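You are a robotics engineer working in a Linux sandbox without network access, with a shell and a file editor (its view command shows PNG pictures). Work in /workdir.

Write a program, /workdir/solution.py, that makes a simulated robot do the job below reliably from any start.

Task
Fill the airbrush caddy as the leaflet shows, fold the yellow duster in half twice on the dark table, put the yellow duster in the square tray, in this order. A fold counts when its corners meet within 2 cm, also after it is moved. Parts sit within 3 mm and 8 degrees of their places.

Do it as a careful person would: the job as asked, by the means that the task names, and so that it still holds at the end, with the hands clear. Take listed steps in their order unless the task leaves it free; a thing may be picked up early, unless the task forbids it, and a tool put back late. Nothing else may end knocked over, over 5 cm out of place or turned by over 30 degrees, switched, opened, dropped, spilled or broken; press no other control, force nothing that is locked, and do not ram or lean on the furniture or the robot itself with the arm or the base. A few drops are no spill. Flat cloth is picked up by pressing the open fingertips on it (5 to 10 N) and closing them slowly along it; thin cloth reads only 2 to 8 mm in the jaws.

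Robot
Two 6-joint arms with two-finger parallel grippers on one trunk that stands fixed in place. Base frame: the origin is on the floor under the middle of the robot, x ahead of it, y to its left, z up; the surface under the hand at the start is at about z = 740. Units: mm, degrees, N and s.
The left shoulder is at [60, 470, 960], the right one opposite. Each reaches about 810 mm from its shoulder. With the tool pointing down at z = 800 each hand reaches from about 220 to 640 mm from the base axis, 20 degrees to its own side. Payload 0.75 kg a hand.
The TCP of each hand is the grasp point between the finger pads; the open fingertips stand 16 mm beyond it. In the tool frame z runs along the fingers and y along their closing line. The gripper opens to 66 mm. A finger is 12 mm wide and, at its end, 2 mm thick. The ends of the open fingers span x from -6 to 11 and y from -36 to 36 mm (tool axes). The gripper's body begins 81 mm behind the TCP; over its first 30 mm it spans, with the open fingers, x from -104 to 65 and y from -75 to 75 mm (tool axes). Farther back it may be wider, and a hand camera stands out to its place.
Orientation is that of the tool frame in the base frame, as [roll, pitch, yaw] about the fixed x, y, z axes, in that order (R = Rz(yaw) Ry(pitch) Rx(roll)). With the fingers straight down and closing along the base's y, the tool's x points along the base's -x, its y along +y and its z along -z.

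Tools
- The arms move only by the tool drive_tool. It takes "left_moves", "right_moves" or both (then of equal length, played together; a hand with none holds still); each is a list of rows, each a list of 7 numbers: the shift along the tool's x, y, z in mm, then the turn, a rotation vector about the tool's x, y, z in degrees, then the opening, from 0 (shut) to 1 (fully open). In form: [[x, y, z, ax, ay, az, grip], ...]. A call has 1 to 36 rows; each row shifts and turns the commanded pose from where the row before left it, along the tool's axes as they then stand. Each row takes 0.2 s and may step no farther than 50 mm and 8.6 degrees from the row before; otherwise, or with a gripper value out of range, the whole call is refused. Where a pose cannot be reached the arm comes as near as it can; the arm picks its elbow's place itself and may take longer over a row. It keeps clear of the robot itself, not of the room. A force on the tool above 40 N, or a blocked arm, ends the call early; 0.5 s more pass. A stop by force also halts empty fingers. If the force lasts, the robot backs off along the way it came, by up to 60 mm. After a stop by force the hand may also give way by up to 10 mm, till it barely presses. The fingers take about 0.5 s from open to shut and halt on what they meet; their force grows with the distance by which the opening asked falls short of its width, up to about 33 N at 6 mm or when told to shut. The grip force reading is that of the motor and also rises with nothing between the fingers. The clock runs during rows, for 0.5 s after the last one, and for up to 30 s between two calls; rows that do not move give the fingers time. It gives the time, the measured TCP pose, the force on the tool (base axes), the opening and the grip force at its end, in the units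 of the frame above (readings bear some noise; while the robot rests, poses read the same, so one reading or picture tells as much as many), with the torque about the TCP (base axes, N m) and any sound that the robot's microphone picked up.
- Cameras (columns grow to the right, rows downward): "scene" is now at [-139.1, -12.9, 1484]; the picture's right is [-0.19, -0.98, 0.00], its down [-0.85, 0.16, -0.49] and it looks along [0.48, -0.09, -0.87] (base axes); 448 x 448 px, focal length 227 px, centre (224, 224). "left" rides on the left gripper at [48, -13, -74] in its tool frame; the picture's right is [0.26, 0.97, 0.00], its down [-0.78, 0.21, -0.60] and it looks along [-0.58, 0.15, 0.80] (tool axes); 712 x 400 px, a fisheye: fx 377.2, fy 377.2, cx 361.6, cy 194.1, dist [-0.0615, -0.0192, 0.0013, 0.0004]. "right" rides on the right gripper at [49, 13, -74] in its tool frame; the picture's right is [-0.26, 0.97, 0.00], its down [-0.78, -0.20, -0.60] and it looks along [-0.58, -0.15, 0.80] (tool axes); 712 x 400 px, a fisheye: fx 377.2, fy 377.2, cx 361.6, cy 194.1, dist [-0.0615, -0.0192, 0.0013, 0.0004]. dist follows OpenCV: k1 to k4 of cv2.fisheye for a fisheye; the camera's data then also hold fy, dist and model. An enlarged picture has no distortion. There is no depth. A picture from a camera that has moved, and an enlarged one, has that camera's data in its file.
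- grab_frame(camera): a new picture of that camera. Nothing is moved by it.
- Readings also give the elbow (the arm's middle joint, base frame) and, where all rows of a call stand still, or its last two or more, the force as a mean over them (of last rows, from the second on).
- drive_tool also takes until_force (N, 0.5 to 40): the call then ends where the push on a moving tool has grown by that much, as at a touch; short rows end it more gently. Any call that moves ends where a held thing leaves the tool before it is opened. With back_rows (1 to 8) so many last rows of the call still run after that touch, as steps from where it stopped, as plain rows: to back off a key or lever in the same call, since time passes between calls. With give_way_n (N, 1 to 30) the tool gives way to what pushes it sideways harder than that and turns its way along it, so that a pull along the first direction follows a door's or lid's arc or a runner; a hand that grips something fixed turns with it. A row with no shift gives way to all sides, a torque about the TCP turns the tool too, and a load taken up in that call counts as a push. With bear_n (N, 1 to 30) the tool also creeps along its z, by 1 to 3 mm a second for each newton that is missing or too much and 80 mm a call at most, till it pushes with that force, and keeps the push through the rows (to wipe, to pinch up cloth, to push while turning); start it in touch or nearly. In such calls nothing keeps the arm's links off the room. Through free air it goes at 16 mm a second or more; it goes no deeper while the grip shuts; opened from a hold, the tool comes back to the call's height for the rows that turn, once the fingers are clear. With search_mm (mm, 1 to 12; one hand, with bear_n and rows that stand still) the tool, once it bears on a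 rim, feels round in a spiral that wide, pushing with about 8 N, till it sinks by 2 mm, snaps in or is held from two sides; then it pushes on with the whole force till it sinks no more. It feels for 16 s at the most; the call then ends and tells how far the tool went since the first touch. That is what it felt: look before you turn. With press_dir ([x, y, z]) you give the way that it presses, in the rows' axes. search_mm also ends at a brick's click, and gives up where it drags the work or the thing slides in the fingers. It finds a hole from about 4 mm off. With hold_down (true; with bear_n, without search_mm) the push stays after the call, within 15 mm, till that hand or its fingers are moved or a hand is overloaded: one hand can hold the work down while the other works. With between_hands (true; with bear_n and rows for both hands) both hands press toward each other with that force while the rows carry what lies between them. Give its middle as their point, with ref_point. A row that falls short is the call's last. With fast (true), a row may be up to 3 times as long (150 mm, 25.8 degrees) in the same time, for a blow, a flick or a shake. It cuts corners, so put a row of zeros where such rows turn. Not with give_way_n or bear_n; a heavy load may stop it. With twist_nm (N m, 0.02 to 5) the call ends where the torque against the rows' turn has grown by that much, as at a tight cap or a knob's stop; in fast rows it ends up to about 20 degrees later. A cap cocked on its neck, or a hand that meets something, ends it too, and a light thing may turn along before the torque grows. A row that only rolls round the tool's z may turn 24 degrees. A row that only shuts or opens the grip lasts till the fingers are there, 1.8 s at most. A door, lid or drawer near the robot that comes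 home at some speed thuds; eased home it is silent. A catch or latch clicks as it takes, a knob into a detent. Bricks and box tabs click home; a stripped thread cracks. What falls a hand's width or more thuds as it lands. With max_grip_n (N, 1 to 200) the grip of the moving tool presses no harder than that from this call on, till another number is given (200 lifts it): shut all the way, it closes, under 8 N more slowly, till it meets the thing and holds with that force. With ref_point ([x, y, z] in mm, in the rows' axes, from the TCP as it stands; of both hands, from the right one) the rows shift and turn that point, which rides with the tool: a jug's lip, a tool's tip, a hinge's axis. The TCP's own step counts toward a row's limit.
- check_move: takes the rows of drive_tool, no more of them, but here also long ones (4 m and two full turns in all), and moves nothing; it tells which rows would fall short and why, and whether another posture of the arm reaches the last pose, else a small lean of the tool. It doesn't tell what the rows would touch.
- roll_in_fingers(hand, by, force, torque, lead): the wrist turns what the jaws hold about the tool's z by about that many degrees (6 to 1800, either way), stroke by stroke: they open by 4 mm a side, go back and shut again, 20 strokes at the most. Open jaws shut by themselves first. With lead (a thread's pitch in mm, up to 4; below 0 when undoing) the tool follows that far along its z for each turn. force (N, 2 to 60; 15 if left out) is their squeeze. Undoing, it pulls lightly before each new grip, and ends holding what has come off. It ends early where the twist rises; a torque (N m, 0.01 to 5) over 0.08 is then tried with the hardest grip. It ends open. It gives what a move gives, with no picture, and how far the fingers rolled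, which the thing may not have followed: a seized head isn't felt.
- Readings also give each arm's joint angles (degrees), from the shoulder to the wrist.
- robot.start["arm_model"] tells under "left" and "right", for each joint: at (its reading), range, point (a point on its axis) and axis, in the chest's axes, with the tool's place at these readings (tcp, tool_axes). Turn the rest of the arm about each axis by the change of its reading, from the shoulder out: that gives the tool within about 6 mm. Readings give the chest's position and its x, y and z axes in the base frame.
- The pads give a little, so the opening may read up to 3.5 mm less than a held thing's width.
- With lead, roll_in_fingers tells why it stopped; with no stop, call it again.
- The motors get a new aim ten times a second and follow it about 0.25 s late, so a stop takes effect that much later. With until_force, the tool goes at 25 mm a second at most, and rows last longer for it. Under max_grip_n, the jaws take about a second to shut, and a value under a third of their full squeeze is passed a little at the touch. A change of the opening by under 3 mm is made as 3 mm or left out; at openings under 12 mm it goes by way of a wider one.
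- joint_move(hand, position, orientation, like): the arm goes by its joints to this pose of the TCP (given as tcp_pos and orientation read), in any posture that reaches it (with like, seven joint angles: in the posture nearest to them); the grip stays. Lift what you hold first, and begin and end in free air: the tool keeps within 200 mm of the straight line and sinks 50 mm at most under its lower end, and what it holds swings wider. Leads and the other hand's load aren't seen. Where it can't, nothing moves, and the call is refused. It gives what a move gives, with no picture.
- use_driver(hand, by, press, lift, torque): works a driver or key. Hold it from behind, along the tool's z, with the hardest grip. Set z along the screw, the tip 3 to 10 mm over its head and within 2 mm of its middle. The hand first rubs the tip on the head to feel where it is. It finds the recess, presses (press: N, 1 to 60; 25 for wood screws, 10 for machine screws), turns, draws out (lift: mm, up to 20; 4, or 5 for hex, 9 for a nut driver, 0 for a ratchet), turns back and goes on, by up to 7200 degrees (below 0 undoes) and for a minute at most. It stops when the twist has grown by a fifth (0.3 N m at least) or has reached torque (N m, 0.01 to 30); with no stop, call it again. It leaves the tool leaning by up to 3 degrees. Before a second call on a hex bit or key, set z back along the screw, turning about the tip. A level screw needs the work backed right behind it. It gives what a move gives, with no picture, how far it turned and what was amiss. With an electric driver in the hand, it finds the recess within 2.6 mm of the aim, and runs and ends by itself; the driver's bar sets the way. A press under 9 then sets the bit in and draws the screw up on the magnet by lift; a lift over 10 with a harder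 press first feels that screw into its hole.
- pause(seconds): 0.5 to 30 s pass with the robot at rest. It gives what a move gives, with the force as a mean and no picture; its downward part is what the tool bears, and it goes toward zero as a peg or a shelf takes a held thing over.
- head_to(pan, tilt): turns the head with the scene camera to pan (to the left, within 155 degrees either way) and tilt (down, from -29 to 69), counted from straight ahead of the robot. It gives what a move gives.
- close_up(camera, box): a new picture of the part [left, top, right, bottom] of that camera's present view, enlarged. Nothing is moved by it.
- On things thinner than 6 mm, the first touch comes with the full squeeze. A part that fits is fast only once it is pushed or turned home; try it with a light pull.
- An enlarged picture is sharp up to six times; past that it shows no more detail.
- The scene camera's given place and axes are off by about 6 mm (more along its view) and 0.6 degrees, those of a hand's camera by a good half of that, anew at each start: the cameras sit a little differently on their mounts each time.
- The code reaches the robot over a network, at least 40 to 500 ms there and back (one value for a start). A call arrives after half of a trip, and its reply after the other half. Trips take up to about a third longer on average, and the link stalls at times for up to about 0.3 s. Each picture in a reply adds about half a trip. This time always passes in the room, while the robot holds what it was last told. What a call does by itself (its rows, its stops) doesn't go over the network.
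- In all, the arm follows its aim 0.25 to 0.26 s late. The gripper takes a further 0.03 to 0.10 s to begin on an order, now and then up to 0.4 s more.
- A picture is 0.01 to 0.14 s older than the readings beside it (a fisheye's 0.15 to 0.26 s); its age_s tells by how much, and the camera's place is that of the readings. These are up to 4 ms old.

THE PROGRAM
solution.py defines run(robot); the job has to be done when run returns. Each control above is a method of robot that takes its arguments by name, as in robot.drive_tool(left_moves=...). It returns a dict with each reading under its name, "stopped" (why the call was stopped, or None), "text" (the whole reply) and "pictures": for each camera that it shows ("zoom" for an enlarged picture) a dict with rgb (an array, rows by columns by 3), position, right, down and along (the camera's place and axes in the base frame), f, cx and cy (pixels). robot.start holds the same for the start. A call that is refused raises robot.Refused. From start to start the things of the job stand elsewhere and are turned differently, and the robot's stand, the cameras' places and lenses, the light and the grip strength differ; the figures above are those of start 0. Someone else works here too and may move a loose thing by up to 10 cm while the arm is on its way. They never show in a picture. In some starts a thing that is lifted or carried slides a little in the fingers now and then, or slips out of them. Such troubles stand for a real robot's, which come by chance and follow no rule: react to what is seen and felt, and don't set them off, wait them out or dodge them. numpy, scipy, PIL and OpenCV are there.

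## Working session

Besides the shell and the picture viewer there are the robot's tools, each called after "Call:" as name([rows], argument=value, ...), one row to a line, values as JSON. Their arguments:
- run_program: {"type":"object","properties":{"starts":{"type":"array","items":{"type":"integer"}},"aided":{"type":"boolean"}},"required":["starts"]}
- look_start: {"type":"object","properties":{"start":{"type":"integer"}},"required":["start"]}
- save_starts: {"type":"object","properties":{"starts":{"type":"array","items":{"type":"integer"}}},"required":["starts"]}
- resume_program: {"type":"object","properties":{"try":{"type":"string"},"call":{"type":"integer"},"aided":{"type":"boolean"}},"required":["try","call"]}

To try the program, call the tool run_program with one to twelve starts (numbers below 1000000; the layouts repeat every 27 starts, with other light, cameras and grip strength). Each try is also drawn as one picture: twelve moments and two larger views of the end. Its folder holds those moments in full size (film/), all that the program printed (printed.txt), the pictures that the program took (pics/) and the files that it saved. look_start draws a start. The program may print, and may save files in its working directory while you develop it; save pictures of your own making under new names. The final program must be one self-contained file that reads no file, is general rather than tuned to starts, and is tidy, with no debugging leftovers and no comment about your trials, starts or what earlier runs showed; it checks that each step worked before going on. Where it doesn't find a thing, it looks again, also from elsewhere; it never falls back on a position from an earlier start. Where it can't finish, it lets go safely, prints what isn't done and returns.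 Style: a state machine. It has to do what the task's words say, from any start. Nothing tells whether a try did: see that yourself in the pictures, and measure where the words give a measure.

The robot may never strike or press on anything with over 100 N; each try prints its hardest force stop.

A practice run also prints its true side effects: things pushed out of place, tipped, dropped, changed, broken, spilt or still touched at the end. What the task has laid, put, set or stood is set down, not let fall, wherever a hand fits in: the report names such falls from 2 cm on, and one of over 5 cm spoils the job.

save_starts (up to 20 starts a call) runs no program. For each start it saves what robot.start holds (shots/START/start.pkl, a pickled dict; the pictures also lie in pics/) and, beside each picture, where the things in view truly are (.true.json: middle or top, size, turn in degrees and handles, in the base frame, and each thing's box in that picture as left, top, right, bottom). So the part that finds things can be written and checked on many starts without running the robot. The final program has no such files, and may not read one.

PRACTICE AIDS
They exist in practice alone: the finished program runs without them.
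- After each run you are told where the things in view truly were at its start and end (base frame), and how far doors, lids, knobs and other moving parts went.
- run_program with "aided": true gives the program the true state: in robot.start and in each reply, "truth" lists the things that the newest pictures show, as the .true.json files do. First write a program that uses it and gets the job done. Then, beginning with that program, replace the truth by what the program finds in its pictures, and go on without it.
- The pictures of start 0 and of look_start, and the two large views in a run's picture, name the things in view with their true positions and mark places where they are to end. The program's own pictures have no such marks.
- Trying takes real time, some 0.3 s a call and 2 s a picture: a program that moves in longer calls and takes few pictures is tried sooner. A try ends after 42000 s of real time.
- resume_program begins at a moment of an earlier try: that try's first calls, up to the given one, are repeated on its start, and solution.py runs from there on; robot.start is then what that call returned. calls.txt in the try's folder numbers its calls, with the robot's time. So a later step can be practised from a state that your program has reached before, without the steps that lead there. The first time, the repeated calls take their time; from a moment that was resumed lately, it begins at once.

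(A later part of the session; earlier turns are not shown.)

```bash
cd /workdir; wc -l src/*.py; cat src/70_cloth.py
```

```text
   117 src/10_geometry.py
   300 src/20_shapes.py
   340 src/30_vision.py
   370 src/35_scene.py
   386 src/40_arm.py
   322 src/50_plan.py
   294 src/60_parts.py
   354 src/70_cloth.py
   245 src/80_job.py
  2728 total


# ------------------------------------------------------ handling the duster

TIP = np.array([3.5, 0, Fingers.TIP])       # the middle of the fingertips
P = dict(force=3, gap=(0, 5, 5, 0, 5), shift=0.5, rise=((0, 0), (1.2, 0), (3, 6), (0, 0), (6, 0)), most=14, opening=(0, 35, 37, 0, 44), inset=(0, 13, 18, 0, 0), lead=(0, 14, 27, 0, 0), beyond=(0, -4, 3, 0, 0), stretch=4, drop=9, push=0, room=36, tow=42, cameras=1, stow=1)  # dev
def judged(under): return under  # dev
def probe(*a): pass  # dev
record, seen, _job, _stage = probe, probe, [0], ['']  # dev


def tips_at(rotation, point):
    """Tool poses that have the fingertips at a point, for a rotation or a stack of them."""
    T = np.tile(np.eye(4), rotation.shape[:-2] + (1, 1))
    T[..., :3, :3], T[..., :3, 3] = rotation, point - rotation @ TIP
    return T


def tips(arm):
    return carry(arm.T, TIP)


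def at_height(points, height):
    """Points moved to a height over the table."""
    return points * (1, 1, 0) + Z * (TABLE_Z + height)


class Pinch:
    """One or two hands that hold an edge of the duster. Their fingers close along `ahead`, the way that the
    edge faces; `sides` tells for each hand whether its camera is to the left (1) or to the right (-1) of that.
    Points are rows, one for each hand."""
    LEANS = np.arange(-48, 49, 4.0)

    def __init__(self, world, sides, ahead, leans, layers, cameras=1):
        self.world, self.arms, self.sides, self.ahead = world, list(sides), np.array(list(sides.values())), ahead
        self.attitudes, self.leans, self.layers, self.cameras = None, np.array(leans, float), layers, cameras
        self.opening, self.rise, self.inset, self.gap = P['opening'][layers], P['rise'][layers], P['inset'][layers], P['gap'][layers]
        self.tilt = np.arctan2(self.rise[0], self.opening) / RAD
        self.tab = self.opening - self.gap - 4      # how much of the cloth is in the fingers
        self.onward = Z * 35        # how much farther the hands have to be able to go from a stance

    @property
    def across(self):
        return np.cross(Z, self.ahead)

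    @property
    def outward(self):
        return np.outer(self.sides, self.across)

    @property
    def poses(self):
        return np.array([arm.T for arm in self.arms])

    @property
    def points(self):
        return np.array([tips(arm) for arm in self.arms])

    def reverse(self):
        """Call the opposite direction ahead."""
        self.ahead, self.attitudes, self.sides, self.leans = -self.ahead, -self.attitudes, -self.sides, -self.leans

    def stance(self, points, tilt=0, play=20):
        """Tool poses with the fingertips at the points: in reach, clear of each other and near to the last ones.
        They may lean sideways, and differ by about `play` from the wished tilt, which puts the wrist ahead."""
        attitudes = np.array(list(itertools.product(self.LEANS, self.LEANS if play else [tilt])))
        rotations = turn(Z * bearing(self.ahead)) @ hinge(Y, attitudes[:, 1]) @ hinge(X, attitudes[:, 0])
        ranked = []
        for index, (arm, point) in enumerate(zip(self.arms, points)):
            poses = tips_at(rotations @ pointing(-90 * self.sides[index] * self.cameras), point)
            cost = (((attitudes - (self.leans[index], tilt)) / (12, play or 1)) ** 2).sum(1)
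            cost += posture_cost(arm, poses) + posture_cost(arm, shifted(poses, self.onward))
            if self.attitudes is not None:
                cost += (((attitudes - self.attitudes[index]) / 20) ** 2).sum(1)
            order, cloud = np.argsort(cost)[:min(150, np.isfinite(cost).sum())], hand_cloud(arm, max(arm.opening, 10))
            if len(order):
                gap = self.world.clearance(shifted(poses[order], Z * 6), cloud, off_walls=8)
                cost[order] += np.maximum(8 - gap, 0) ** 2 / 8
                order = order[gap > 2.5]
            ranked.append([(cost[k], attitudes[k], poses[k], carry(poses[k], cloud)) for k in order])
        for choice in sorted(itertools.product(*ranked), key=lambda choice: sum(option[0] for option in choice))[:3000]:
            _, attitudes, poses, clouds = zip(*choice)
            if len(clouds) == 1 or cKDTree(clouds[0]).query(clouds[1], distance_upper_bound=22)[0].min() > 22:
                self.attitudes = np.array(attitudes)
                return np.array(poses)
        raise Trouble('the hands do not reach the duster')

    def through(self, stances, pace=0.4, opening=None, free=True):
        """Take the hands through stances, without a halt between them."""
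        tip = pose(position=TIP)
        ways = np.array([self.poses, *stances]).swapaxes(0, 1) @ tip
        twists = np.array([list(map(twist_between, way, way[1:])) for way in ways])
        marks = np.r_[0, np.cumsum(np.maximum(norm(twists[..., :3]) / 45, norm(twists[..., 3:]) / 8).max(0) + 0.01)]
        shares = np.interp(eased(int(2 + 1.5 * marks[-1] / pace)) * marks[-1], marks, np.arange(len(marks)))
        legs = np.minimum(shares.astype(int), len(stances) - 1)
        drive({arm: arm.route(np.array([twisted(way[leg], twist[leg] * (share - leg)) for leg, share in zip(legs, shares)]) @ inverse(tip))
               for arm, way, twist in zip(self.arms, ways, twists)}, opening, free)
        note('through', self.attitudes.ravel(), *[np.r_[tips(arm) - way[-1, :3, 3], arm.opening] for arm, way in zip(self.arms, ways)])  # dev

    def way_to(self, start, end, turned=0, play=20):
        """Stances from one set of points to another, whose line and the fingers turn by an angle on the way."""
        count = int(max(norm(end - start).max() / 45, abs(turned) / 12)) + 1
        stances, spokes = [], start - start.mean(0)
        rest = end - start.mean(0) - spokes @ turn(Z * turned).T
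        for share in np.arange(1, count + 1) / count:
            self.ahead = turn(Z * turned / count) @ self.ahead
            stances.append(self.stance(start.mean(0) + spokes @ turn(Z * turned * share).T + rest * share, play=play))
        return stances

    def go(self, *waypoints, turned=0, play=20, pace=0.4):
        """Take the fingertips through sets of points; on the last leg they turn by an angle."""
        stops = [self.points, *waypoints]
        self.through([stance for start, end in zip(stops, waypoints)
                      for stance in self.way_to(start, end, turned * (end is waypoints[-1]), play)], pace)
        self.check_hold()

    def settle(self, points, within=2):
        settle(dict(zip(self.arms, points)), TIP, within, 2, 1)

    def check_hold(self):
        if min(arm.opening for arm in self.arms) < 0.4:
            raise Trouble('the duster is not in the fingers')

    def standing(self, T, point, opening, finger=1):
        """A tool pose, shifted so that the fingertip ahead (1) or behind (-1) stands with its inner edge at a point."""
        side = finger * np.sign(T[:3, 1] @ self.ahead)
        T = tips_at(T[:3, :3], point - T[:3, 1] * side * opening / 2)
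        sole = carry(T, [(x, side * (opening / 2 + y), Fingers.TIP) for x in (-2, 9) for y in (0, 2)])
        return shifted(T, Z * (point[2] - sole[:, 2].min()))

    def footing(self, edges):
        """Tool poses with the open fingers astride points of the edge, the one ahead just outside of it."""
        middles = at_height(edges + self.ahead * (self.gap - self.opening / 2), 2 + self.opening / 2 * np.sin(self.tilt * RAD))
        return np.array([self.standing(T, at_height(edge + self.ahead * self.gap, 0), self.opening)
                         for T, edge in zip(self.stance(middles, self.tilt, 0), edges)])

    def edge_seen(self, arm, edge, outward):
        """Where exactly to take the edge, as the hand camera sees it."""
        edge = at_height(edge, self.layers)
        view = arm.look(frame_at(edge, 40))
        before = edge  # dev
        if self.inset:
            edge = cloth_corner(view, edge + outward * self.inset, self.ahead + outward) - outward * self.inset
        offsets = cloth_rim(view, edge) - edge
        beyond = (offsets @ self.ahead)[abs(offsets @ outward) < 9].max(initial=-99)
        mark(view, 'edge', [before, edge, edge + self.ahead * beyond]); note('edge', arm.name, edge + self.ahead * beyond - before)  # dev
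        if abs(beyond) > 30:
            raise Trouble("the duster's edge is not where it was seen")
        return edge + self.ahead * beyond

    def take(self, points):
        """Pinch the edge at points, or just inside of them where they are corners, and lift it a little."""
        edges = points - self.outward * self.inset
        footing = self.footing(edges)
        for arm, T in zip(self.arms, shifted(footing, self.outward * 14 - footing[:, :3, 2] * 40)):
            travel(self.world, arm, T, arm.WIDEST)
        edges = np.array([self.edge_seen(*each) for each in zip(self.arms, edges, self.outward)])
        over = shifted(self.footing(edges), Z * (8 + self.layers))
        self.through([shifted(over, Z)], 0.3, self.opening)
        for arm, T in zip(self.arms, over):
            arm.settle(T, TIP, tries=0)
        self.settle((over @ np.r_[TIP, 1])[:, :3], 1.2)
        self.leans, self.span = self.attitudes[:, 0], norm(edges[0] - edges[-1])
        probe('before', self.arms[:1], dict(edges=edges))  # dev
        self.scoop(at_height(edges + self.ahead * self.gap, 2 * (self.gap < 0)))
        self.through([shifted(self.poses, Z * 20)], 0.15, 0, False)
        probe('held', self.arms)  # dev
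        self.onward = Z * 5
        self.check_hold()

    def left_behind(self, arm, outward):
        """The share of yellow on the table under a raised corner."""
        patch = at_height(tips(arm) + [self.ahead * ahead + outward * out for ahead in range(0, 15, 2) for out in range(-6, 11, 2)], 2)
        view = arm.look(frame_at(patch.mean(0), 45))
        mark(view, 'under', patch[[0, 8, -9, -1]])  # dev
        return Colours(sample(view.sharp, view.project(patch)) / View.EDGE_WEIGHTS - view.balance).yellowness.mean()

    def pressing(self, arm, poses):
        return arm.route(np.array(poses)) + arm.spring(-Z * P['force'], poses[-1])

    def scoop(self, starts):
        """Press the fingertips down and close them slowly; the one ahead goes the whole way and raises the edge."""
        widths = np.r_[np.linspace(self.opening, 0, int(self.opening / 3.3) + 1), 0, 0]
        tilts = np.clip(np.arctan2(np.interp(widths, (12, self.opening), self.rise[::-1]), np.maximum(widths, 1)) / RAD, self.tilt, max(P['most'], self.tilt)) - self.tilt
        poses = {}
        for arm, start in zip(self.arms, starts):
            # The hand tilts as it shuts, so that both fingertips stay down, as far as the wrist does not come straight.
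            for most in np.linspace(tilts[-1], 0, 6):
                poses[arm] = [self.standing(pose(turn(self.across * min(tilt, most))) @ arm.T, start - self.ahead * (self.opening - max(width, 3)), width)
                              for width, tilt in zip(widths, tilts)]
                if arm.calibration.joints(np.array(poses[arm]))[:, 4].min() > 12:
                    break
            note('tilts', self.tilt, most, arm.calibration.joints(np.array(poses[arm]))[[0, -1]].round().ravel())  # dev
        row = 0
        for _ in range(3):
            drive({arm: np.vstack([arm.route(straight(arm.T, poses[arm][row], count=3)), self.pressing(arm, poses[arm][row:row + 1])])
                   for arm in self.arms}, free=False, max_grip_n=200)
            note('press', *[np.r_[tips(arm) - carry(poses[arm][row], TIP), arm.read('wrist_force')] for arm in self.arms])  # dev
            if not drive({arm: self.pressing(arm, poses[arm][row + 1:]) for arm in self.arms}, widths[row + 1:], False, True):
                break
            row = min(np.argmax(widths < min(arm.opening for arm in self.arms) + 1), len(widths) - 2)
        note('closed', *[np.r_[tips(arm) - carry(poses[arm][-1], TIP), arm.read('wrist_force'), arm.opening, arm.read('grasp_force')] for arm in self.arms])  # dev

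    def over(self, corners, short, height):
        """Where the fingertips are when the held corners are a little short of others, with the edge just taut."""
        points = at_height(corners - self.outward * self.inset - self.ahead * (self.tab + short) + X * P['shift'] * (self.layers == 1), height)
        return points.mean(0) + unit(points - points.mean(0)) * (self.span + P['stretch']) / 2

    def corners_seen(self, corners, within):
        """The corners that lie ahead, as far as the hand cameras see them near to where they were thought to be."""
        corners = at_height(corners, self.layers)
        for index, (arm, outward) in enumerate(zip(self.arms, self.outward)):
            view = arm.look(frame_at(corners[index], 45))
            before = corners[index].copy()  # dev
            with suppress(Trouble):
                corner = cloth_corner(view, corners[index], self.ahead + outward)
                if norm(corner - corners[index]) < within:
                    corners[index] = corner
            mark(view, 'corner', [before, corners[index]]); note('corner', arm.name, corners[index], corners[index] - before)  # dev
        return corners

    def lay_on(self, corners, radius):
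        """Bring the held corners down on the ones that lie ahead, let go and smooth them.
        The layers do not slide on each other: where the corners end is decided as the fold closes."""
        thickness, lead = 4 * self.layers, P['lead'][self.layers]
        corners = self.corners_seen(corners, 60)
        self.go(self.over(corners, radius - self.tab, radius - self.tab + 2), self.over(corners, 90 - lead, thickness + 85), play=12, pace=0.3)
        corners = self.corners_seen(corners, 40)
        if self.layers == 1:
            self.ahead = unit(np.cross(self.sides @ corners, Z))
        self.onward = self.ahead * 24 + Z * 10
        for height in (66, 40):
            goals = self.over(corners, height - lead, thickness + height)
            self.go(goals, play=8, pace=0.12)
            if height > 50:
                self.settle(goals)
            probe(f'at {height}', self.arms[:1], dict(corners=corners, goals=goals))  # dev
        corners = self.corners_seen(corners, 8)
        higher = P['drop'] - 9 + 0.4 * np.maximum(-self.attitudes[:, 1:], 0)
        goals = self.over(corners, -P['beyond'][self.layers], thickness + 9) + higher * (Z - 0.25 * self.ahead)
        self.go(goals + Z * 3 - self.ahead * 2, play=8, pace=0.15)
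        self.settle(goals)
        probe('laid', self.arms, dict(corners=corners, goals=goals))  # dev
        self.let_go()
        self.flatten(corners)
        self.leave()

    def flatten(self, corners):
        """Push over the kink that the fingers have left in the edge, and press it down."""
        for inset in self.inset + np.array([2, 12, 22]):
            spots = at_height(corners - self.outward * inset, 4 * self.layers + 2)
            with suppress(Trouble):
                *way, ends = [self.stance(spots - self.ahead * back + Z * up, play=10) for back, up in ((26, 26), (26, 15), (18, 6), (5, 0))]
                break
        else:
            return
        self.through(way[:1], 0.3, 0)
        self.through(way[1:2], 0.2)
        self.settle((way[1] @ np.r_[TIP, 1])[:, :3], 3)
        drive({arm: np.vstack([arm.route(np.concatenate([straight(arm.T, near, count=3), straight(near, end, count=3)])),
                               self.pressing(arm, [shifted(end, -Z * 2)] * 3)])
               for arm, near, end in zip(self.arms, way[2], ends)}, free=False)
        note('pressed', *[np.r_[tips(arm) - carry(end, TIP), arm.read('wrist_force')] for arm, end in zip(self.arms, ends)])  # dev
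        probe('stroked', self.arms)  # dev
        self.through([shifted(self.poses, Z * 25)], 0.2, free=False)
        probe('smoothed', self.arms)  # dev

    def let_go(self):
        """Open the finger ahead, so that the edge falls that way."""
        widths = np.linspace(8, 44, 5)
        ways = [np.array([shifted(T, (Z * abs(T[2, 1]) + self.ahead) * (width - 4) / 2 + self.ahead * P['push'] * max(width - 17, 0) / 27)
                          for width in widths]) for T in self.poses]
        drive({arm: arm.route(way) for arm, way in zip(self.arms, ways)}, widths, False)
        self.onward = Z * 5
        self.through([shifted(self.poses, Z * 18)], 0.2)
        probe('opened', self.arms)  # dev

    def slide(self, start, shift):
        """Press the shut fingers on the cloth and draw it over the table."""
        (arm,), (T,) = self.arms, self.stance(at_height(start, 2 * self.layers)[None])
        travel(self.world, arm, shifted(T, Z * 30), 0)
        arm.move(shifted(T, Z * 6), pace=0.3)
        arm.follow(np.vstack([arm.route(straight(arm.T, T, count=2)), self.pressing(arm, [T, *straight(T, shifted(T, shift), 0.15)])]), free=False)
        self.through([shifted(self.poses, Z * 30)], 0.2, free=False)

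    def leave(self):
        up = self.points + Z * 30
        aside = up + Z * 30 + [Y * 70 * arm.side for arm in self.arms]
        self.through(self.way_to(self.points, up, play=8) + self.way_to(up, aside, play=8))


def fold_once(world, left, right):
    """Take the duster up by its near edge, turn it, lay half of it down and the other half on that."""
    near_right, far_right, far_left, near_left = world.duster.corners
    span = (near_right + near_left - far_right - far_left) / 2
    length, width = norm(span), norm(near_left - near_right)
    x = max(world.table_edge + 12 + width / 2, 422)
    lowest, highest = world.tray.middle[1] + 105 + (P['room'] if x < 480 else 12) + length / 4, world.board_edge - 18 - length / 4
    middle = np.array([x, np.clip(-110, lowest, highest), 0])
    pinch = Pinch(world, {left: -1, right: 1}, unit(span), (20, 4), 1)
    pinch.take(np.array([near_left, near_right]))

    hang = length - pinch.tab
    spokes, edge = np.outer((-1, 1), X) * pinch.span / 2, middle + Y * length / 4
    start, turned = pinch.points, wrap(-90 - bearing(pinch.ahead))
    high = at_height(edge + Y * np.clip(world.board_edge - edge[1], 15, 45), hang + 17)
    pinch.go(at_height(start, 110), high - X * 40 + spokes @ turn(-Z * turned).T, high + spokes, turned=turned)
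    probe('turned')  # dev
    pinch.go(at_height(edge - Y * 35 + spokes, hang - 15), at_height(edge - Y * (length / 2 + 8) + spokes, length / 2 - 18), pace=0.3)
    pinch.reverse()
    probe('half down', (), dict(edge=edge))  # dev
    pinch.lay_on(at_height(edge + pinch.outward * width / 2, 1), length / 2)


def fold_again(world, left, right):
    """Turn the near end of the halved duster over onto its far end."""
    near_right, far_right, far_left, near_left = world.duster.corners
    span = (near_right + near_left - far_right - far_left) / 2
    pinch = Pinch(world, {left: -1, right: 1}, unit(span), (24, -12) if P['cameras'] < 0 else (28, -20), 2, P['cameras'])
    pinch.take(np.array([near_left, near_right]))
    pinch.go(at_height(pinch.points, 55), play=8, pace=0.25)
    under = pinch.left_behind(left, pinch.outward[0])
    note('under', under); probe('taken'); probe('taken', pinch.arms); under = judged(under)  # dev
    if under > 0.5:
        pinch.go(at_height(pinch.points + pinch.ahead * 6, 14), play=8, pace=0.25)
        pinch.let_go()
        pinch.leave()
        raise Trouble('only one layer is in the fingers')
    pinch.reverse()
    back = np.clip(pinch.points[:, 0].mean() - max(world.table_edge - 5, 300), 0, 60)
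    pinch.go(at_height(pinch.points - pinch.ahead * back, norm(span) / 2 - 18), pace=0.3)
    probe('risen')  # dev
    pinch.lay_on(np.array([far_left, far_right]) - pinch.ahead * (55 + back), norm(span) / 2)


def stow(world, left, right):
    """Take the folded duster by a fold and draw it into the tray."""
    tray, (near_right, far_right, far_left, near_left) = world.tray, world.duster.corners
    span = (near_right + far_right - far_left - near_left) / 2
    pinch = Pinch(world, {right: -1}, unit(span), (0,), 4)
    edge = world.duster.edge_near((near_right + far_right) / 2, pinch.ahead)
    room = tray.distance(at_height(edge, 15)[None])[0]
    note('room', room)  # dev
    if room < 28:
        return pinch.slide(world.duster.middle - pinch.ahead * 35, pinch.ahead * (room - 40))
    pinch.take(edge[None])
    turned = (bearing(tray.T[:3, 0]) - bearing(span) + 45) % 90 - 45
    ahead = turn(Z * turned) @ pinch.ahead
    goal = at_height(tray.middle + ahead * (norm(span) / 2 - pinch.tab + 4), Tray.FLOOR + 16)[None]
    pinch.go(at_height(pinch.points, P['tow']), at_height(goal - ahead * 40, P['tow']), turned=turned, pace=0.3)
    probe('over tray')  # dev
    pinch.go(goal, play=12, pace=0.25)
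    probe('laid', pinch.arms)  # dev
    pinch.let_go()
    pinch.leave()
```

```bash
cd /workdir; cat src/40_arm.py
```

```text
# -------------------------------------------------------------------- arms

class Trouble(Exception):
    """A step did not work as planned."""


class Link:
    """The robot's controls and its newest readings."""

    def __init__(self, robot):
        self.robot, self.readings = robot, robot.start

    def call(self, control, **arguments):
        try:
            reply = getattr(self.robot, control)(**arguments)
        except self.robot.Refused as refusal:
            raise Trouble(f'{control} was refused: {refusal}') from refusal
        if 'left_tcp_pos' in reply:
            self.readings = reply
        return reply


def hinge(axis, degrees):
    """Rotations about one base axis, for any array of angles."""
    cross = np.cross(np.eye(3), axis)
    radians = np.asarray(degrees)[..., None, None] * RAD
    return np.eye(3) + np.sin(radians) * cross + (1 - np.cos(radians)) * cross @ cross


class Chain:
    """An arm's kinematics as its motors read them. Works on stacks of poses and of joint angles."""
    UPPER_ARM, FOREARM, HAND = np.array([59.55, 0, 300]), 300.0, 199.74

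    def __init__(self, side):
        self.side, self.shoulder = side, np.array([60, 470 * side, 960.0])

    def forward(self, q):
        q = np.moveaxis(q, -1, 0)
        upper = hinge(Z, -self.side * q[0]) @ hinge(Y, q[1])
        fore = upper @ hinge(Y, q[2])
        tool = fore @ hinge(Z, -self.side * q[3]) @ hinge(Y, q[4]) @ hinge(Z, -self.side * q[5])
        T = np.tile(np.eye(4), q.shape[1:] + (1, 1))
        T[..., :3, :3] = tool
        T[..., :3, 3] = self.shoulder + upper @ self.UPPER_ARM + fore[..., 2] * self.FOREARM + tool[..., 2] * self.HAND
        return T

    def joints(self, T):
        """Joint angles with the elbow up; the elbow is straight where the pose is out of reach."""
        x, y, z = np.moveaxis(T[..., :3, 3] - T[..., :3, 2] * self.HAND - self.shoulder, -1, 0)
        upper, crook = norm(self.UPPER_ARM), np.arctan2(self.UPPER_ARM[0], self.UPPER_ARM[2])
        cosine = (x * x + y * y + z * z - upper ** 2 - self.FOREARM ** 2) / (2 * upper * self.FOREARM)
        bend = np.arccos(np.clip(cosine, -1, 1))
        lift = np.arctan2(np.hypot(x, y), z) - np.arctan2(self.FOREARM * np.sin(bend), upper + self.FOREARM * np.cos(bend))
        swivel = np.arctan2(y, x)
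        wrist = hinge(Y, -(lift + bend) / RAD) @ hinge(Z, -swivel / RAD) @ T[..., :3, :3]
        return np.stack([-self.side * swivel, lift - crook, bend + crook,
                         -self.side * np.arctan2(wrist[..., 1, 2], wrist[..., 0, 2]),
                         np.arccos(np.clip(wrist[..., 2, 2], -1, 1)),
                         -self.side * np.arctan2(wrist[..., 2, 1], -wrist[..., 2, 0])], -1) / RAD


class Calibration:
    """A Kalman filter for how the true hand and its camera lie off the readings."""
    OFFSET, SAG, BASE, MOUNT, LOCAL = slice(0, 6), slice(6, 12), slice(12, 18), slice(18, 24), slice(24, 30)
    LOCAL_DOUBT = spread(1.5, 0.3)

    def __init__(self, chain, mount):
        self.chain, self.mount, self.state = chain, mount, np.zeros(30)
        self.doubt = block_diag(np.eye(6) * 2.0 ** 2, np.eye(6) * 0.6 ** 2, spread([7, 7, 3], [0.25, 0.25, 0.7]),
                                spread([2.2, 2.2, 5.5], 0.35, mount[:3, :3]), self.LOCAL_DOUBT)

    def bend(self, q, state):
        """What the true joint angles have over the read ones: offsets, and sag under the arm's weight."""
        _, upper, elbow, roll, pitch, _ = np.moveaxis(q * RAD, -1, 0)
        fore = upper + elbow
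        loads = [0 * fore, 0.6 * (np.sin(upper + 0.2) + np.sin(fore)), np.sin(fore),
                 np.sin(fore) * np.sin(roll) * np.sin(pitch),
                 np.cos(fore) * np.sin(pitch) + np.sin(fore) * np.cos(roll) * np.cos(pitch), 0 * fore]
        return state[self.OFFSET] + state[self.SAG] * np.stack(loads, -1)

    def base(self, state):
        shoulder = pose(position=self.chain.shoulder)
        return twisted(shoulder, state[self.BASE]) @ inverse(shoulder)

    def tool(self, q, state=None):
        state = self.state if state is None else state
        return twisted(self.base(state) @ self.chain.forward(q + self.bend(q, state)), state[self.LOCAL])

    def joints(self, T):
        true = self.chain.joints(inverse(self.base(self.state)) @ twisted(T, -self.state[self.LOCAL]))
        return true - self.bend(true - self.bend(true, self.state), self.state)

    def camera(self, q, state=None):
        state = self.state if state is None else state
        return self.tool(q, state) @ twisted(self.mount, state[self.MOUNT])

    def sensitivity(self, apparent):
        """How the state changes `apparent(state)`, a pose."""
        now = apparent(self.state)
        return np.array([twist_between(now, apparent(self.state + 0.01 * e)) / 0.01 for e in np.eye(30)]).T

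    def learn(self, H, doubt, twist, information):
        """Take in that a thing, expected with covariance `doubt`, was seen off by `twist`."""
        weight = np.linalg.inv(doubt)
        gain = self.doubt @ H.T @ weight
        self.state = self.state - gain @ twist
        self.doubt = self.doubt - gain @ (doubt - np.linalg.inv(weight + information)) @ gain.T

    def wander(self, travel):
        """The error that the joint model leaves changes as the arm moves."""
        keep = np.ones(30)
        keep[self.LOCAL] = np.exp(-travel / 400 - 0.002)
        self.state, self.doubt = self.state * keep, self.doubt * np.outer(keep, keep)
        self.doubt[self.LOCAL, self.LOCAL] += self.LOCAL_DOUBT * (1 - keep[-1] ** 2)


def eased(count):
    t = np.arange(1, count + 1) / count
    return t * t * (3 - 2 * t)


def row_count(A, B, pace):
    """How many rows an eased move takes at a share of the top speed."""
    twist = twist_between(A, B)
    return int(np.ceil(1 + 1.5 * max(norm(twist[:3]) / 45, norm(twist[3:]) / 8) / pace))


def straight(A, B, pace=0.6, count=None):
    twist = twist_between(A, B)
    return np.array([twisted(A, twist * t) for t in eased(count or row_count(A, B, pace))])


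class Arm:
    """One arm. Poses are true tool poses in the world; routes are lists of read joint angles."""
    LOWEST = np.array([-150, -90, 19, -160, 8, -172])
    HIGHEST = np.array([150, 68.5, 165, 160, 122, 172])
    STIFFNESS = 1.4     # N m per degree
    WIDEST, LEAST_STEP = 66.0, 0.025

    def __init__(self, link, name):
        self.link, self.name, self.side = link, name, 1 if name == 'left' else -1
        self.chain = Chain(self.side)
        self.lens = link.robot.start['pictures'][name]
        self.calibration = Calibration(self.chain, inverse(self.read_pose()) @ camera_pose(self.lens))
        self.calibrated, self.knows_duster, self.last_look = False, False, self.q
        # Friction: what each joint reads over its command after moving down (row 0) or up (row 1).
        self.lag = np.array([[0.3, 1.8, 1.1, 0.25, 0.15, 0.35], [-0.3, 0.2, 0.1, -0.25, -0.15, -0.35]])
        self.aim, self.aim_known = self.chain.forward(self.q - self.lag.mean(0)), False
        self.grip, self.held, self.parked = 1.0, None, False
        self.tones = np.float32([5.25, -0.04, 0])

    def read(self, key):
        return self.link.readings[f'{self.name}_{key}']

    def read_pose(self):
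        return pose(Rotation.from_euler('xyz', self.read('orientation'), degrees=True).as_matrix(), self.read('tcp_pos'))

    @property
    def q(self):
        coarse = np.delete(np.array(self.read('joint angles'), float), 2)
        fine = self.chain.joints(self.read_pose())
        return fine if abs(fine - coarse).max() < 2 else coarse

    @property
    def T(self):
        return self.calibration.tool(self.q)

    def uncertainty(self, T):
        """The standard deviation of the tool's place at a pose, in mm."""
        q = self.calibration.joints(T)
        H = self.calibration.sensitivity(lambda state: self.calibration.tool(q, state))[:3]
        return np.sqrt(np.linalg.eigvalsh(H @ self.calibration.doubt @ H.T)[-1])

    @property
    def opening(self):
        return self.read('opening')

    def margin(self, q):
        """Degrees to the nearest limit of each joint."""
        return np.minimum(q - self.LOWEST, self.HIGHEST - q)

    def route(self, poses):
        q = self.calibration.joints(poses)
        if self.margin(q).min() < -1.4 or abs(np.diff(np.vstack([self.q, q]), axis=0)).max() > 60:
            raise Trouble('a pose is out of reach')
        return q

    def aims(self, route, relax):
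        """Commanded poses that lead the joints along a route in spite of their friction.
        With `relax`, joints that have no way to go are commanded so that they stay well stuck."""
        lag, before, out = self.q - self.chain.joints(self.aim), self.q, []
        if relax:
            lag[2:] = self.lag.mean(0)[2:]
        for q in route:
            moving = abs(q - before) > self.LEAST_STEP
            lag = np.where(moving, self.lag[(q > before) * 1, np.arange(6)], lag)
            before = np.where(moving, q, before)
            out.append(self.chain.forward(before - lag))
        return out

    def learn_lag(self, before, route):
        """Update the friction estimate from where a free move ended."""
        lag = self.q - self.chain.joints(self.aim)
        steps = np.diff(np.vstack([before, route]), axis=0)
        for joint, asked in enumerate(steps.T):
            tail = np.cumsum(asked[::-1])
            if abs(tail).max() > self.LEAST_STEP:
                up = int(tail[np.argmax(abs(tail) > self.LEAST_STEP)] > 0)
                change = lag[joint] - self.lag[up, joint]
                self.lag[up, joint] += 0.6 * change
                self.lag[1 - up, joint] += 0.3 * change * (len(route) > 8)
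        middle, half = self.lag.mean(0), np.maximum((self.lag[0] - self.lag[1]) / 2, 0.02)
        self.lag = middle + np.outer((1, -1), half)

    def follow(self, route, opening=None, free=True, **options):
        return drive({self: route}, opening, free, **options)

    def move(self, T, opening=None, pace=0.6, free=True, **options):
        """Go straight to a pose."""
        return self.follow(self.route(straight(self.T, T, pace)), opening, free, **options)

    def miss(self, T, point):
        """How far a point of the tool is from where the pose T would put it."""
        return carry(T, point) - carry(self.T, point)

    def settle(self, T, point=(0, 0, 10), within=0.6, tries=3):
        """Correct the pose until a point of the tool is in its place."""
        if norm(twist_between(self.T, T)[3:]) > 1.5:
            self.move(T, pace=0.3)
        settle({self: carry(T, point)}, point, within, tries)

    def levers(self, q, point):
        """How a point of the tool moves for a degree of each joint."""
        places = [carry(self.calibration.tool(q + step), point) for step in np.vstack([np.zeros(6), np.eye(6) / 10])]
        return 10 * (places[1:] - places[0]).T

    def nudge(self, point, goal):
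        """A short route that takes a point of the tool to a goal; the wrist, which sticks, is left alone."""
        J = self.levers(self.q, point)[:, :3]
        step = np.r_[np.linalg.solve(J.T @ J + 0.3 * np.eye(3), J.T @ (goal - carry(self.T, point))), 0, 0, 0]
        return self.q + step * np.array([[0.5], [1]])

    def shoulder_step(self, point, goal):
        """The step of the two shoulder joints, which alone move smoothly, that takes a point of the tool to the height
        and bearing of a goal; and by how much it then falls short of the goal."""
        step, outward = np.zeros(6), unit((goal - self.chain.shoulder) * (1, 1, 0))
        for _ in range(2):
            *turns, short = np.linalg.solve(np.c_[self.levers(self.q + step, point)[:, :2], outward],
                                            goal - carry(self.calibration.tool(self.q + step), point))
            step[:2] += turns
        return step, short

    def line_up(self, point, goal, height):
        """Hold a point of the tool at a height over a goal, so that the shoulder's lift alone lowers it onto that."""
        for _ in range(7):
            (step, short), J = self.shoulder_step(point, goal), self.levers(self.q, point)
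            note('  line', short, step[0] * norm(J[:, 0]), carry(self.T, point)[2] - goal[2], self.q - self.chain.joints(self.aim))  # dev
            if abs(short) < 0.55 and abs(step[0]) * norm(J[:, 0]) < 0.4:
                return
            fixes = np.array([np.linalg.solve(J[:, [0, 1, joint]], goal - carry(self.T, point) - J @ step) for joint in (2, 3, 4)])
            joint = 2 + np.argmin(abs(fixes[:, 2]) * (3, 1.3, 1))
            away = np.zeros(6)
            if abs(short) >= 0.55:
                step[[0, 1, joint]] += np.clip(fixes[joint - 2], -3, 3)
                # A joint that sticks ends where it should only at the end of a brisk move.
                away[joint] = 1.3 * np.sign(J[2, joint])
            step[1] += height / J[2, 1]
            step[1] *= abs(step[1] * J[2, 1]) > 2
            self.follow(self.q + step + np.outer((1, 1, 0) if away.any() else (0,), away), relax=True)

    def jump(self, q):
        """Go by joint_move, which also tells the commanded pose anew."""
        aim = self.chain.forward(q - self.lag.mean(0))
        reply = self.link.call('joint_move', hand=self.name, position=aim[:3, 3].tolist(),
                               orientation=Rotation.from_matrix(aim[:3, :3]).as_euler('xyz', degrees=True).tolist(),
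                               like=np.insert(q, 2, 0).tolist())
        self.aim, self.aim_known = aim, not reply['stopped']

    def spring(self, force, T):
        """How far the soft joints must be asked beyond a pose to push with a force on what the tool touches there."""
        return force @ self.levers(self.calibration.joints(T), np.zeros(3)) / RAD / 1000 / self.STIFFNESS

    def check_hold(self, width):
        if self.opening < width - 6:
            name, self.held = self.held.name, None
            raise Trouble(f'the {name} has slipped from the fingers')

    def set_opening(self, opening, **options):
        self.follow([self.q], opening, False, **options)

    def look(self, points):
        """An enlarged picture of the hand camera that holds the points."""
        self.calibration.wander(abs(self.q - self.last_look) @ (8, 8, 6, 4, 4, 2))
        self.last_look = self.q
        T, lens = self.calibration.camera(self.q), self.lens
        local = carry(inverse(T), points)
        off_axis = np.minimum(np.arctan2(norm(local[:, :2]), local[:, 2]), 1.0)
        radius = off_axis * (1 + np.polyval([*lens['dist'][::-1], 0], off_axis ** 2))
        uv = unit(local[:, :2]) * radius[:, None] * lens['f'] + (lens['cx'], lens['cy'])
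        size = np.array(lens['rgb'].shape[1::-1])
        half = np.minimum(np.clip(np.ptp(uv, axis=0).max() / 2 + 6, 65, 260), size / 2)
        centre = np.clip((uv.min(0) + uv.max(0)) / 2, half, size - half)
        box = np.r_[centre - half, centre + half].astype(int).tolist()
        picture = self.link.call('close_up', camera=self.name, box=box)['pictures']['zoom']
        view = View(picture['rgb'], picture['f'], (picture['cx'], picture['cy']), T,
                    Thing('fingers', Fingers(self.opening), self.T))
        balance(view, self.tones)
        return view

    def observe(self, view, thing, others=(), least=0.5):
        """Find a thing near its expected pose, and learn about the arm from it. Gives the thing as seen, or None."""
        calibration, q = self.calibration, self.q
        seen_from_camera = inverse(view.T) @ thing.T
        H = calibration.sensitivity(lambda state: calibration.camera(q, state) @ seen_from_camera)
        doubt = H @ calibration.doubt @ H.T + thing.doubt
        found = search(thing, view, doubt, others)
        if found.found < least or found.count < 20:
            return None
        if surprise(thing.T, found.T, doubt) < 45:
            calibration.learn(H, doubt, twist_between(thing.T, found.T), found.information / 4)
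        correction = calibration.camera(q) @ inverse(view.T)
        view.T, view.hand = calibration.camera(q), view.hand.at(self.T)
        seen = thing.at(correction @ found.T)
        seen.doubt = np.linalg.inv(np.linalg.inv(thing.doubt) + found.information / 20) + spread(0.7, 0.7)
        return seen

    def find_fingertips(self):
        """Learn where the hand camera sits from the fingertips in its picture."""
        calibration, tips = self.calibration, Thing('fingertips', Fingertips(self.opening), np.eye(4))
        view = self.look(carry(self.T, [(x, y, 16) for x in (-25, 20) for y in (-55, 55)]))
        view.T, view.hand = twisted(calibration.mount, calibration.state[calibration.MOUNT]), None
        H = calibration.sensitivity(lambda state: twisted(calibration.mount, state[calibration.MOUNT]) @ inverse(view.T))
        doubt = H @ calibration.doubt @ H.T + spread(0.15, 0.2)
        found = search(tips, view, doubt)
        if found.found > 0.6:
            calibration.learn(H, doubt, twist_between(tips.T, found.T), found.information / 4)
        return found.found > 0.6


def drive(routes, opening=None, free=True, expect_stop=False, relax=False, **options):
    """Play routes of equal length for one or both arms. `opening` is one width or one for each row."""
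    arms = list(routes)
    link, before = arms[0].link, [arm.q for arm in arms]
    aims = [arm.aims(routes[arm], relax) for arm in arms]
    rows = [[] for _ in arms]
    for index, goals in enumerate(zip(*aims)):
        twists = [twist_between(arm.aim, goal) for arm, goal in zip(arms, goals)]
        pieces = int(max(max(norm(twist[:3]) / 49, norm(twist[3:]) / 8.5) for twist in twists)) + 1
        for arm, twist, moves in zip(arms, twists, rows):
            if opening is not None:
                arm.grip = float(np.clip(np.broadcast_to(opening, len(aims[0]))[index] / arm.WIDEST, 0, 1))
            for _ in range(pieces):
                moves.append([*(twist[:3] @ arm.aim[:3, :3] / pieces), *(twist[3:] @ arm.aim[:3, :3] / pieces), arm.grip])
                arm.aim = twisted(arm.aim, twist / pieces)
    for arm, moves in zip(arms, rows):
        moves.append([0, 0, 0, 0, 0, 0, arm.grip])
        arm.parked = False
    calls = np.array_split(np.array(rows), (len(rows[0]) + 35) // 36, axis=1)
    for call in calls:
        try:
            reply = link.call('drive_tool', **options, **{f'{arm.name}_moves': moves.tolist() for arm, moves in zip(arms, call)})
            short = max(map(float, re.findall(r'short by ([\d.]+) mm', reply['text'])), default=0)
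            stopped = reply['stopped'] or (short > 4 and 'a pose was not reached')
        except Trouble as refusal:
            stopped = str(refusal)
        if stopped:
            for arm in arms:
                arm.aim, arm.aim_known = arm.chain.forward(arm.q - arm.lag.mean(0)), False
            if expect_stop:
                return stopped
            raise Trouble(f'the move was stopped: {stopped}')
    if free:
        for arm, q in zip(arms, before):
            arm.learn_lag(q, routes[arm])
    return None


def settle(goals, point, within, tries, weights=(1, 1, 0.5)):
    """Correct one or both arms until a point of each tool is at its goal."""
    for _ in range(tries):
        routes = {arm: arm.nudge(point, goal) for arm, goal in goals.items()
                  if norm((goal - carry(arm.T, point)) * weights) >= within}
        if routes:
            drive(routes)
```

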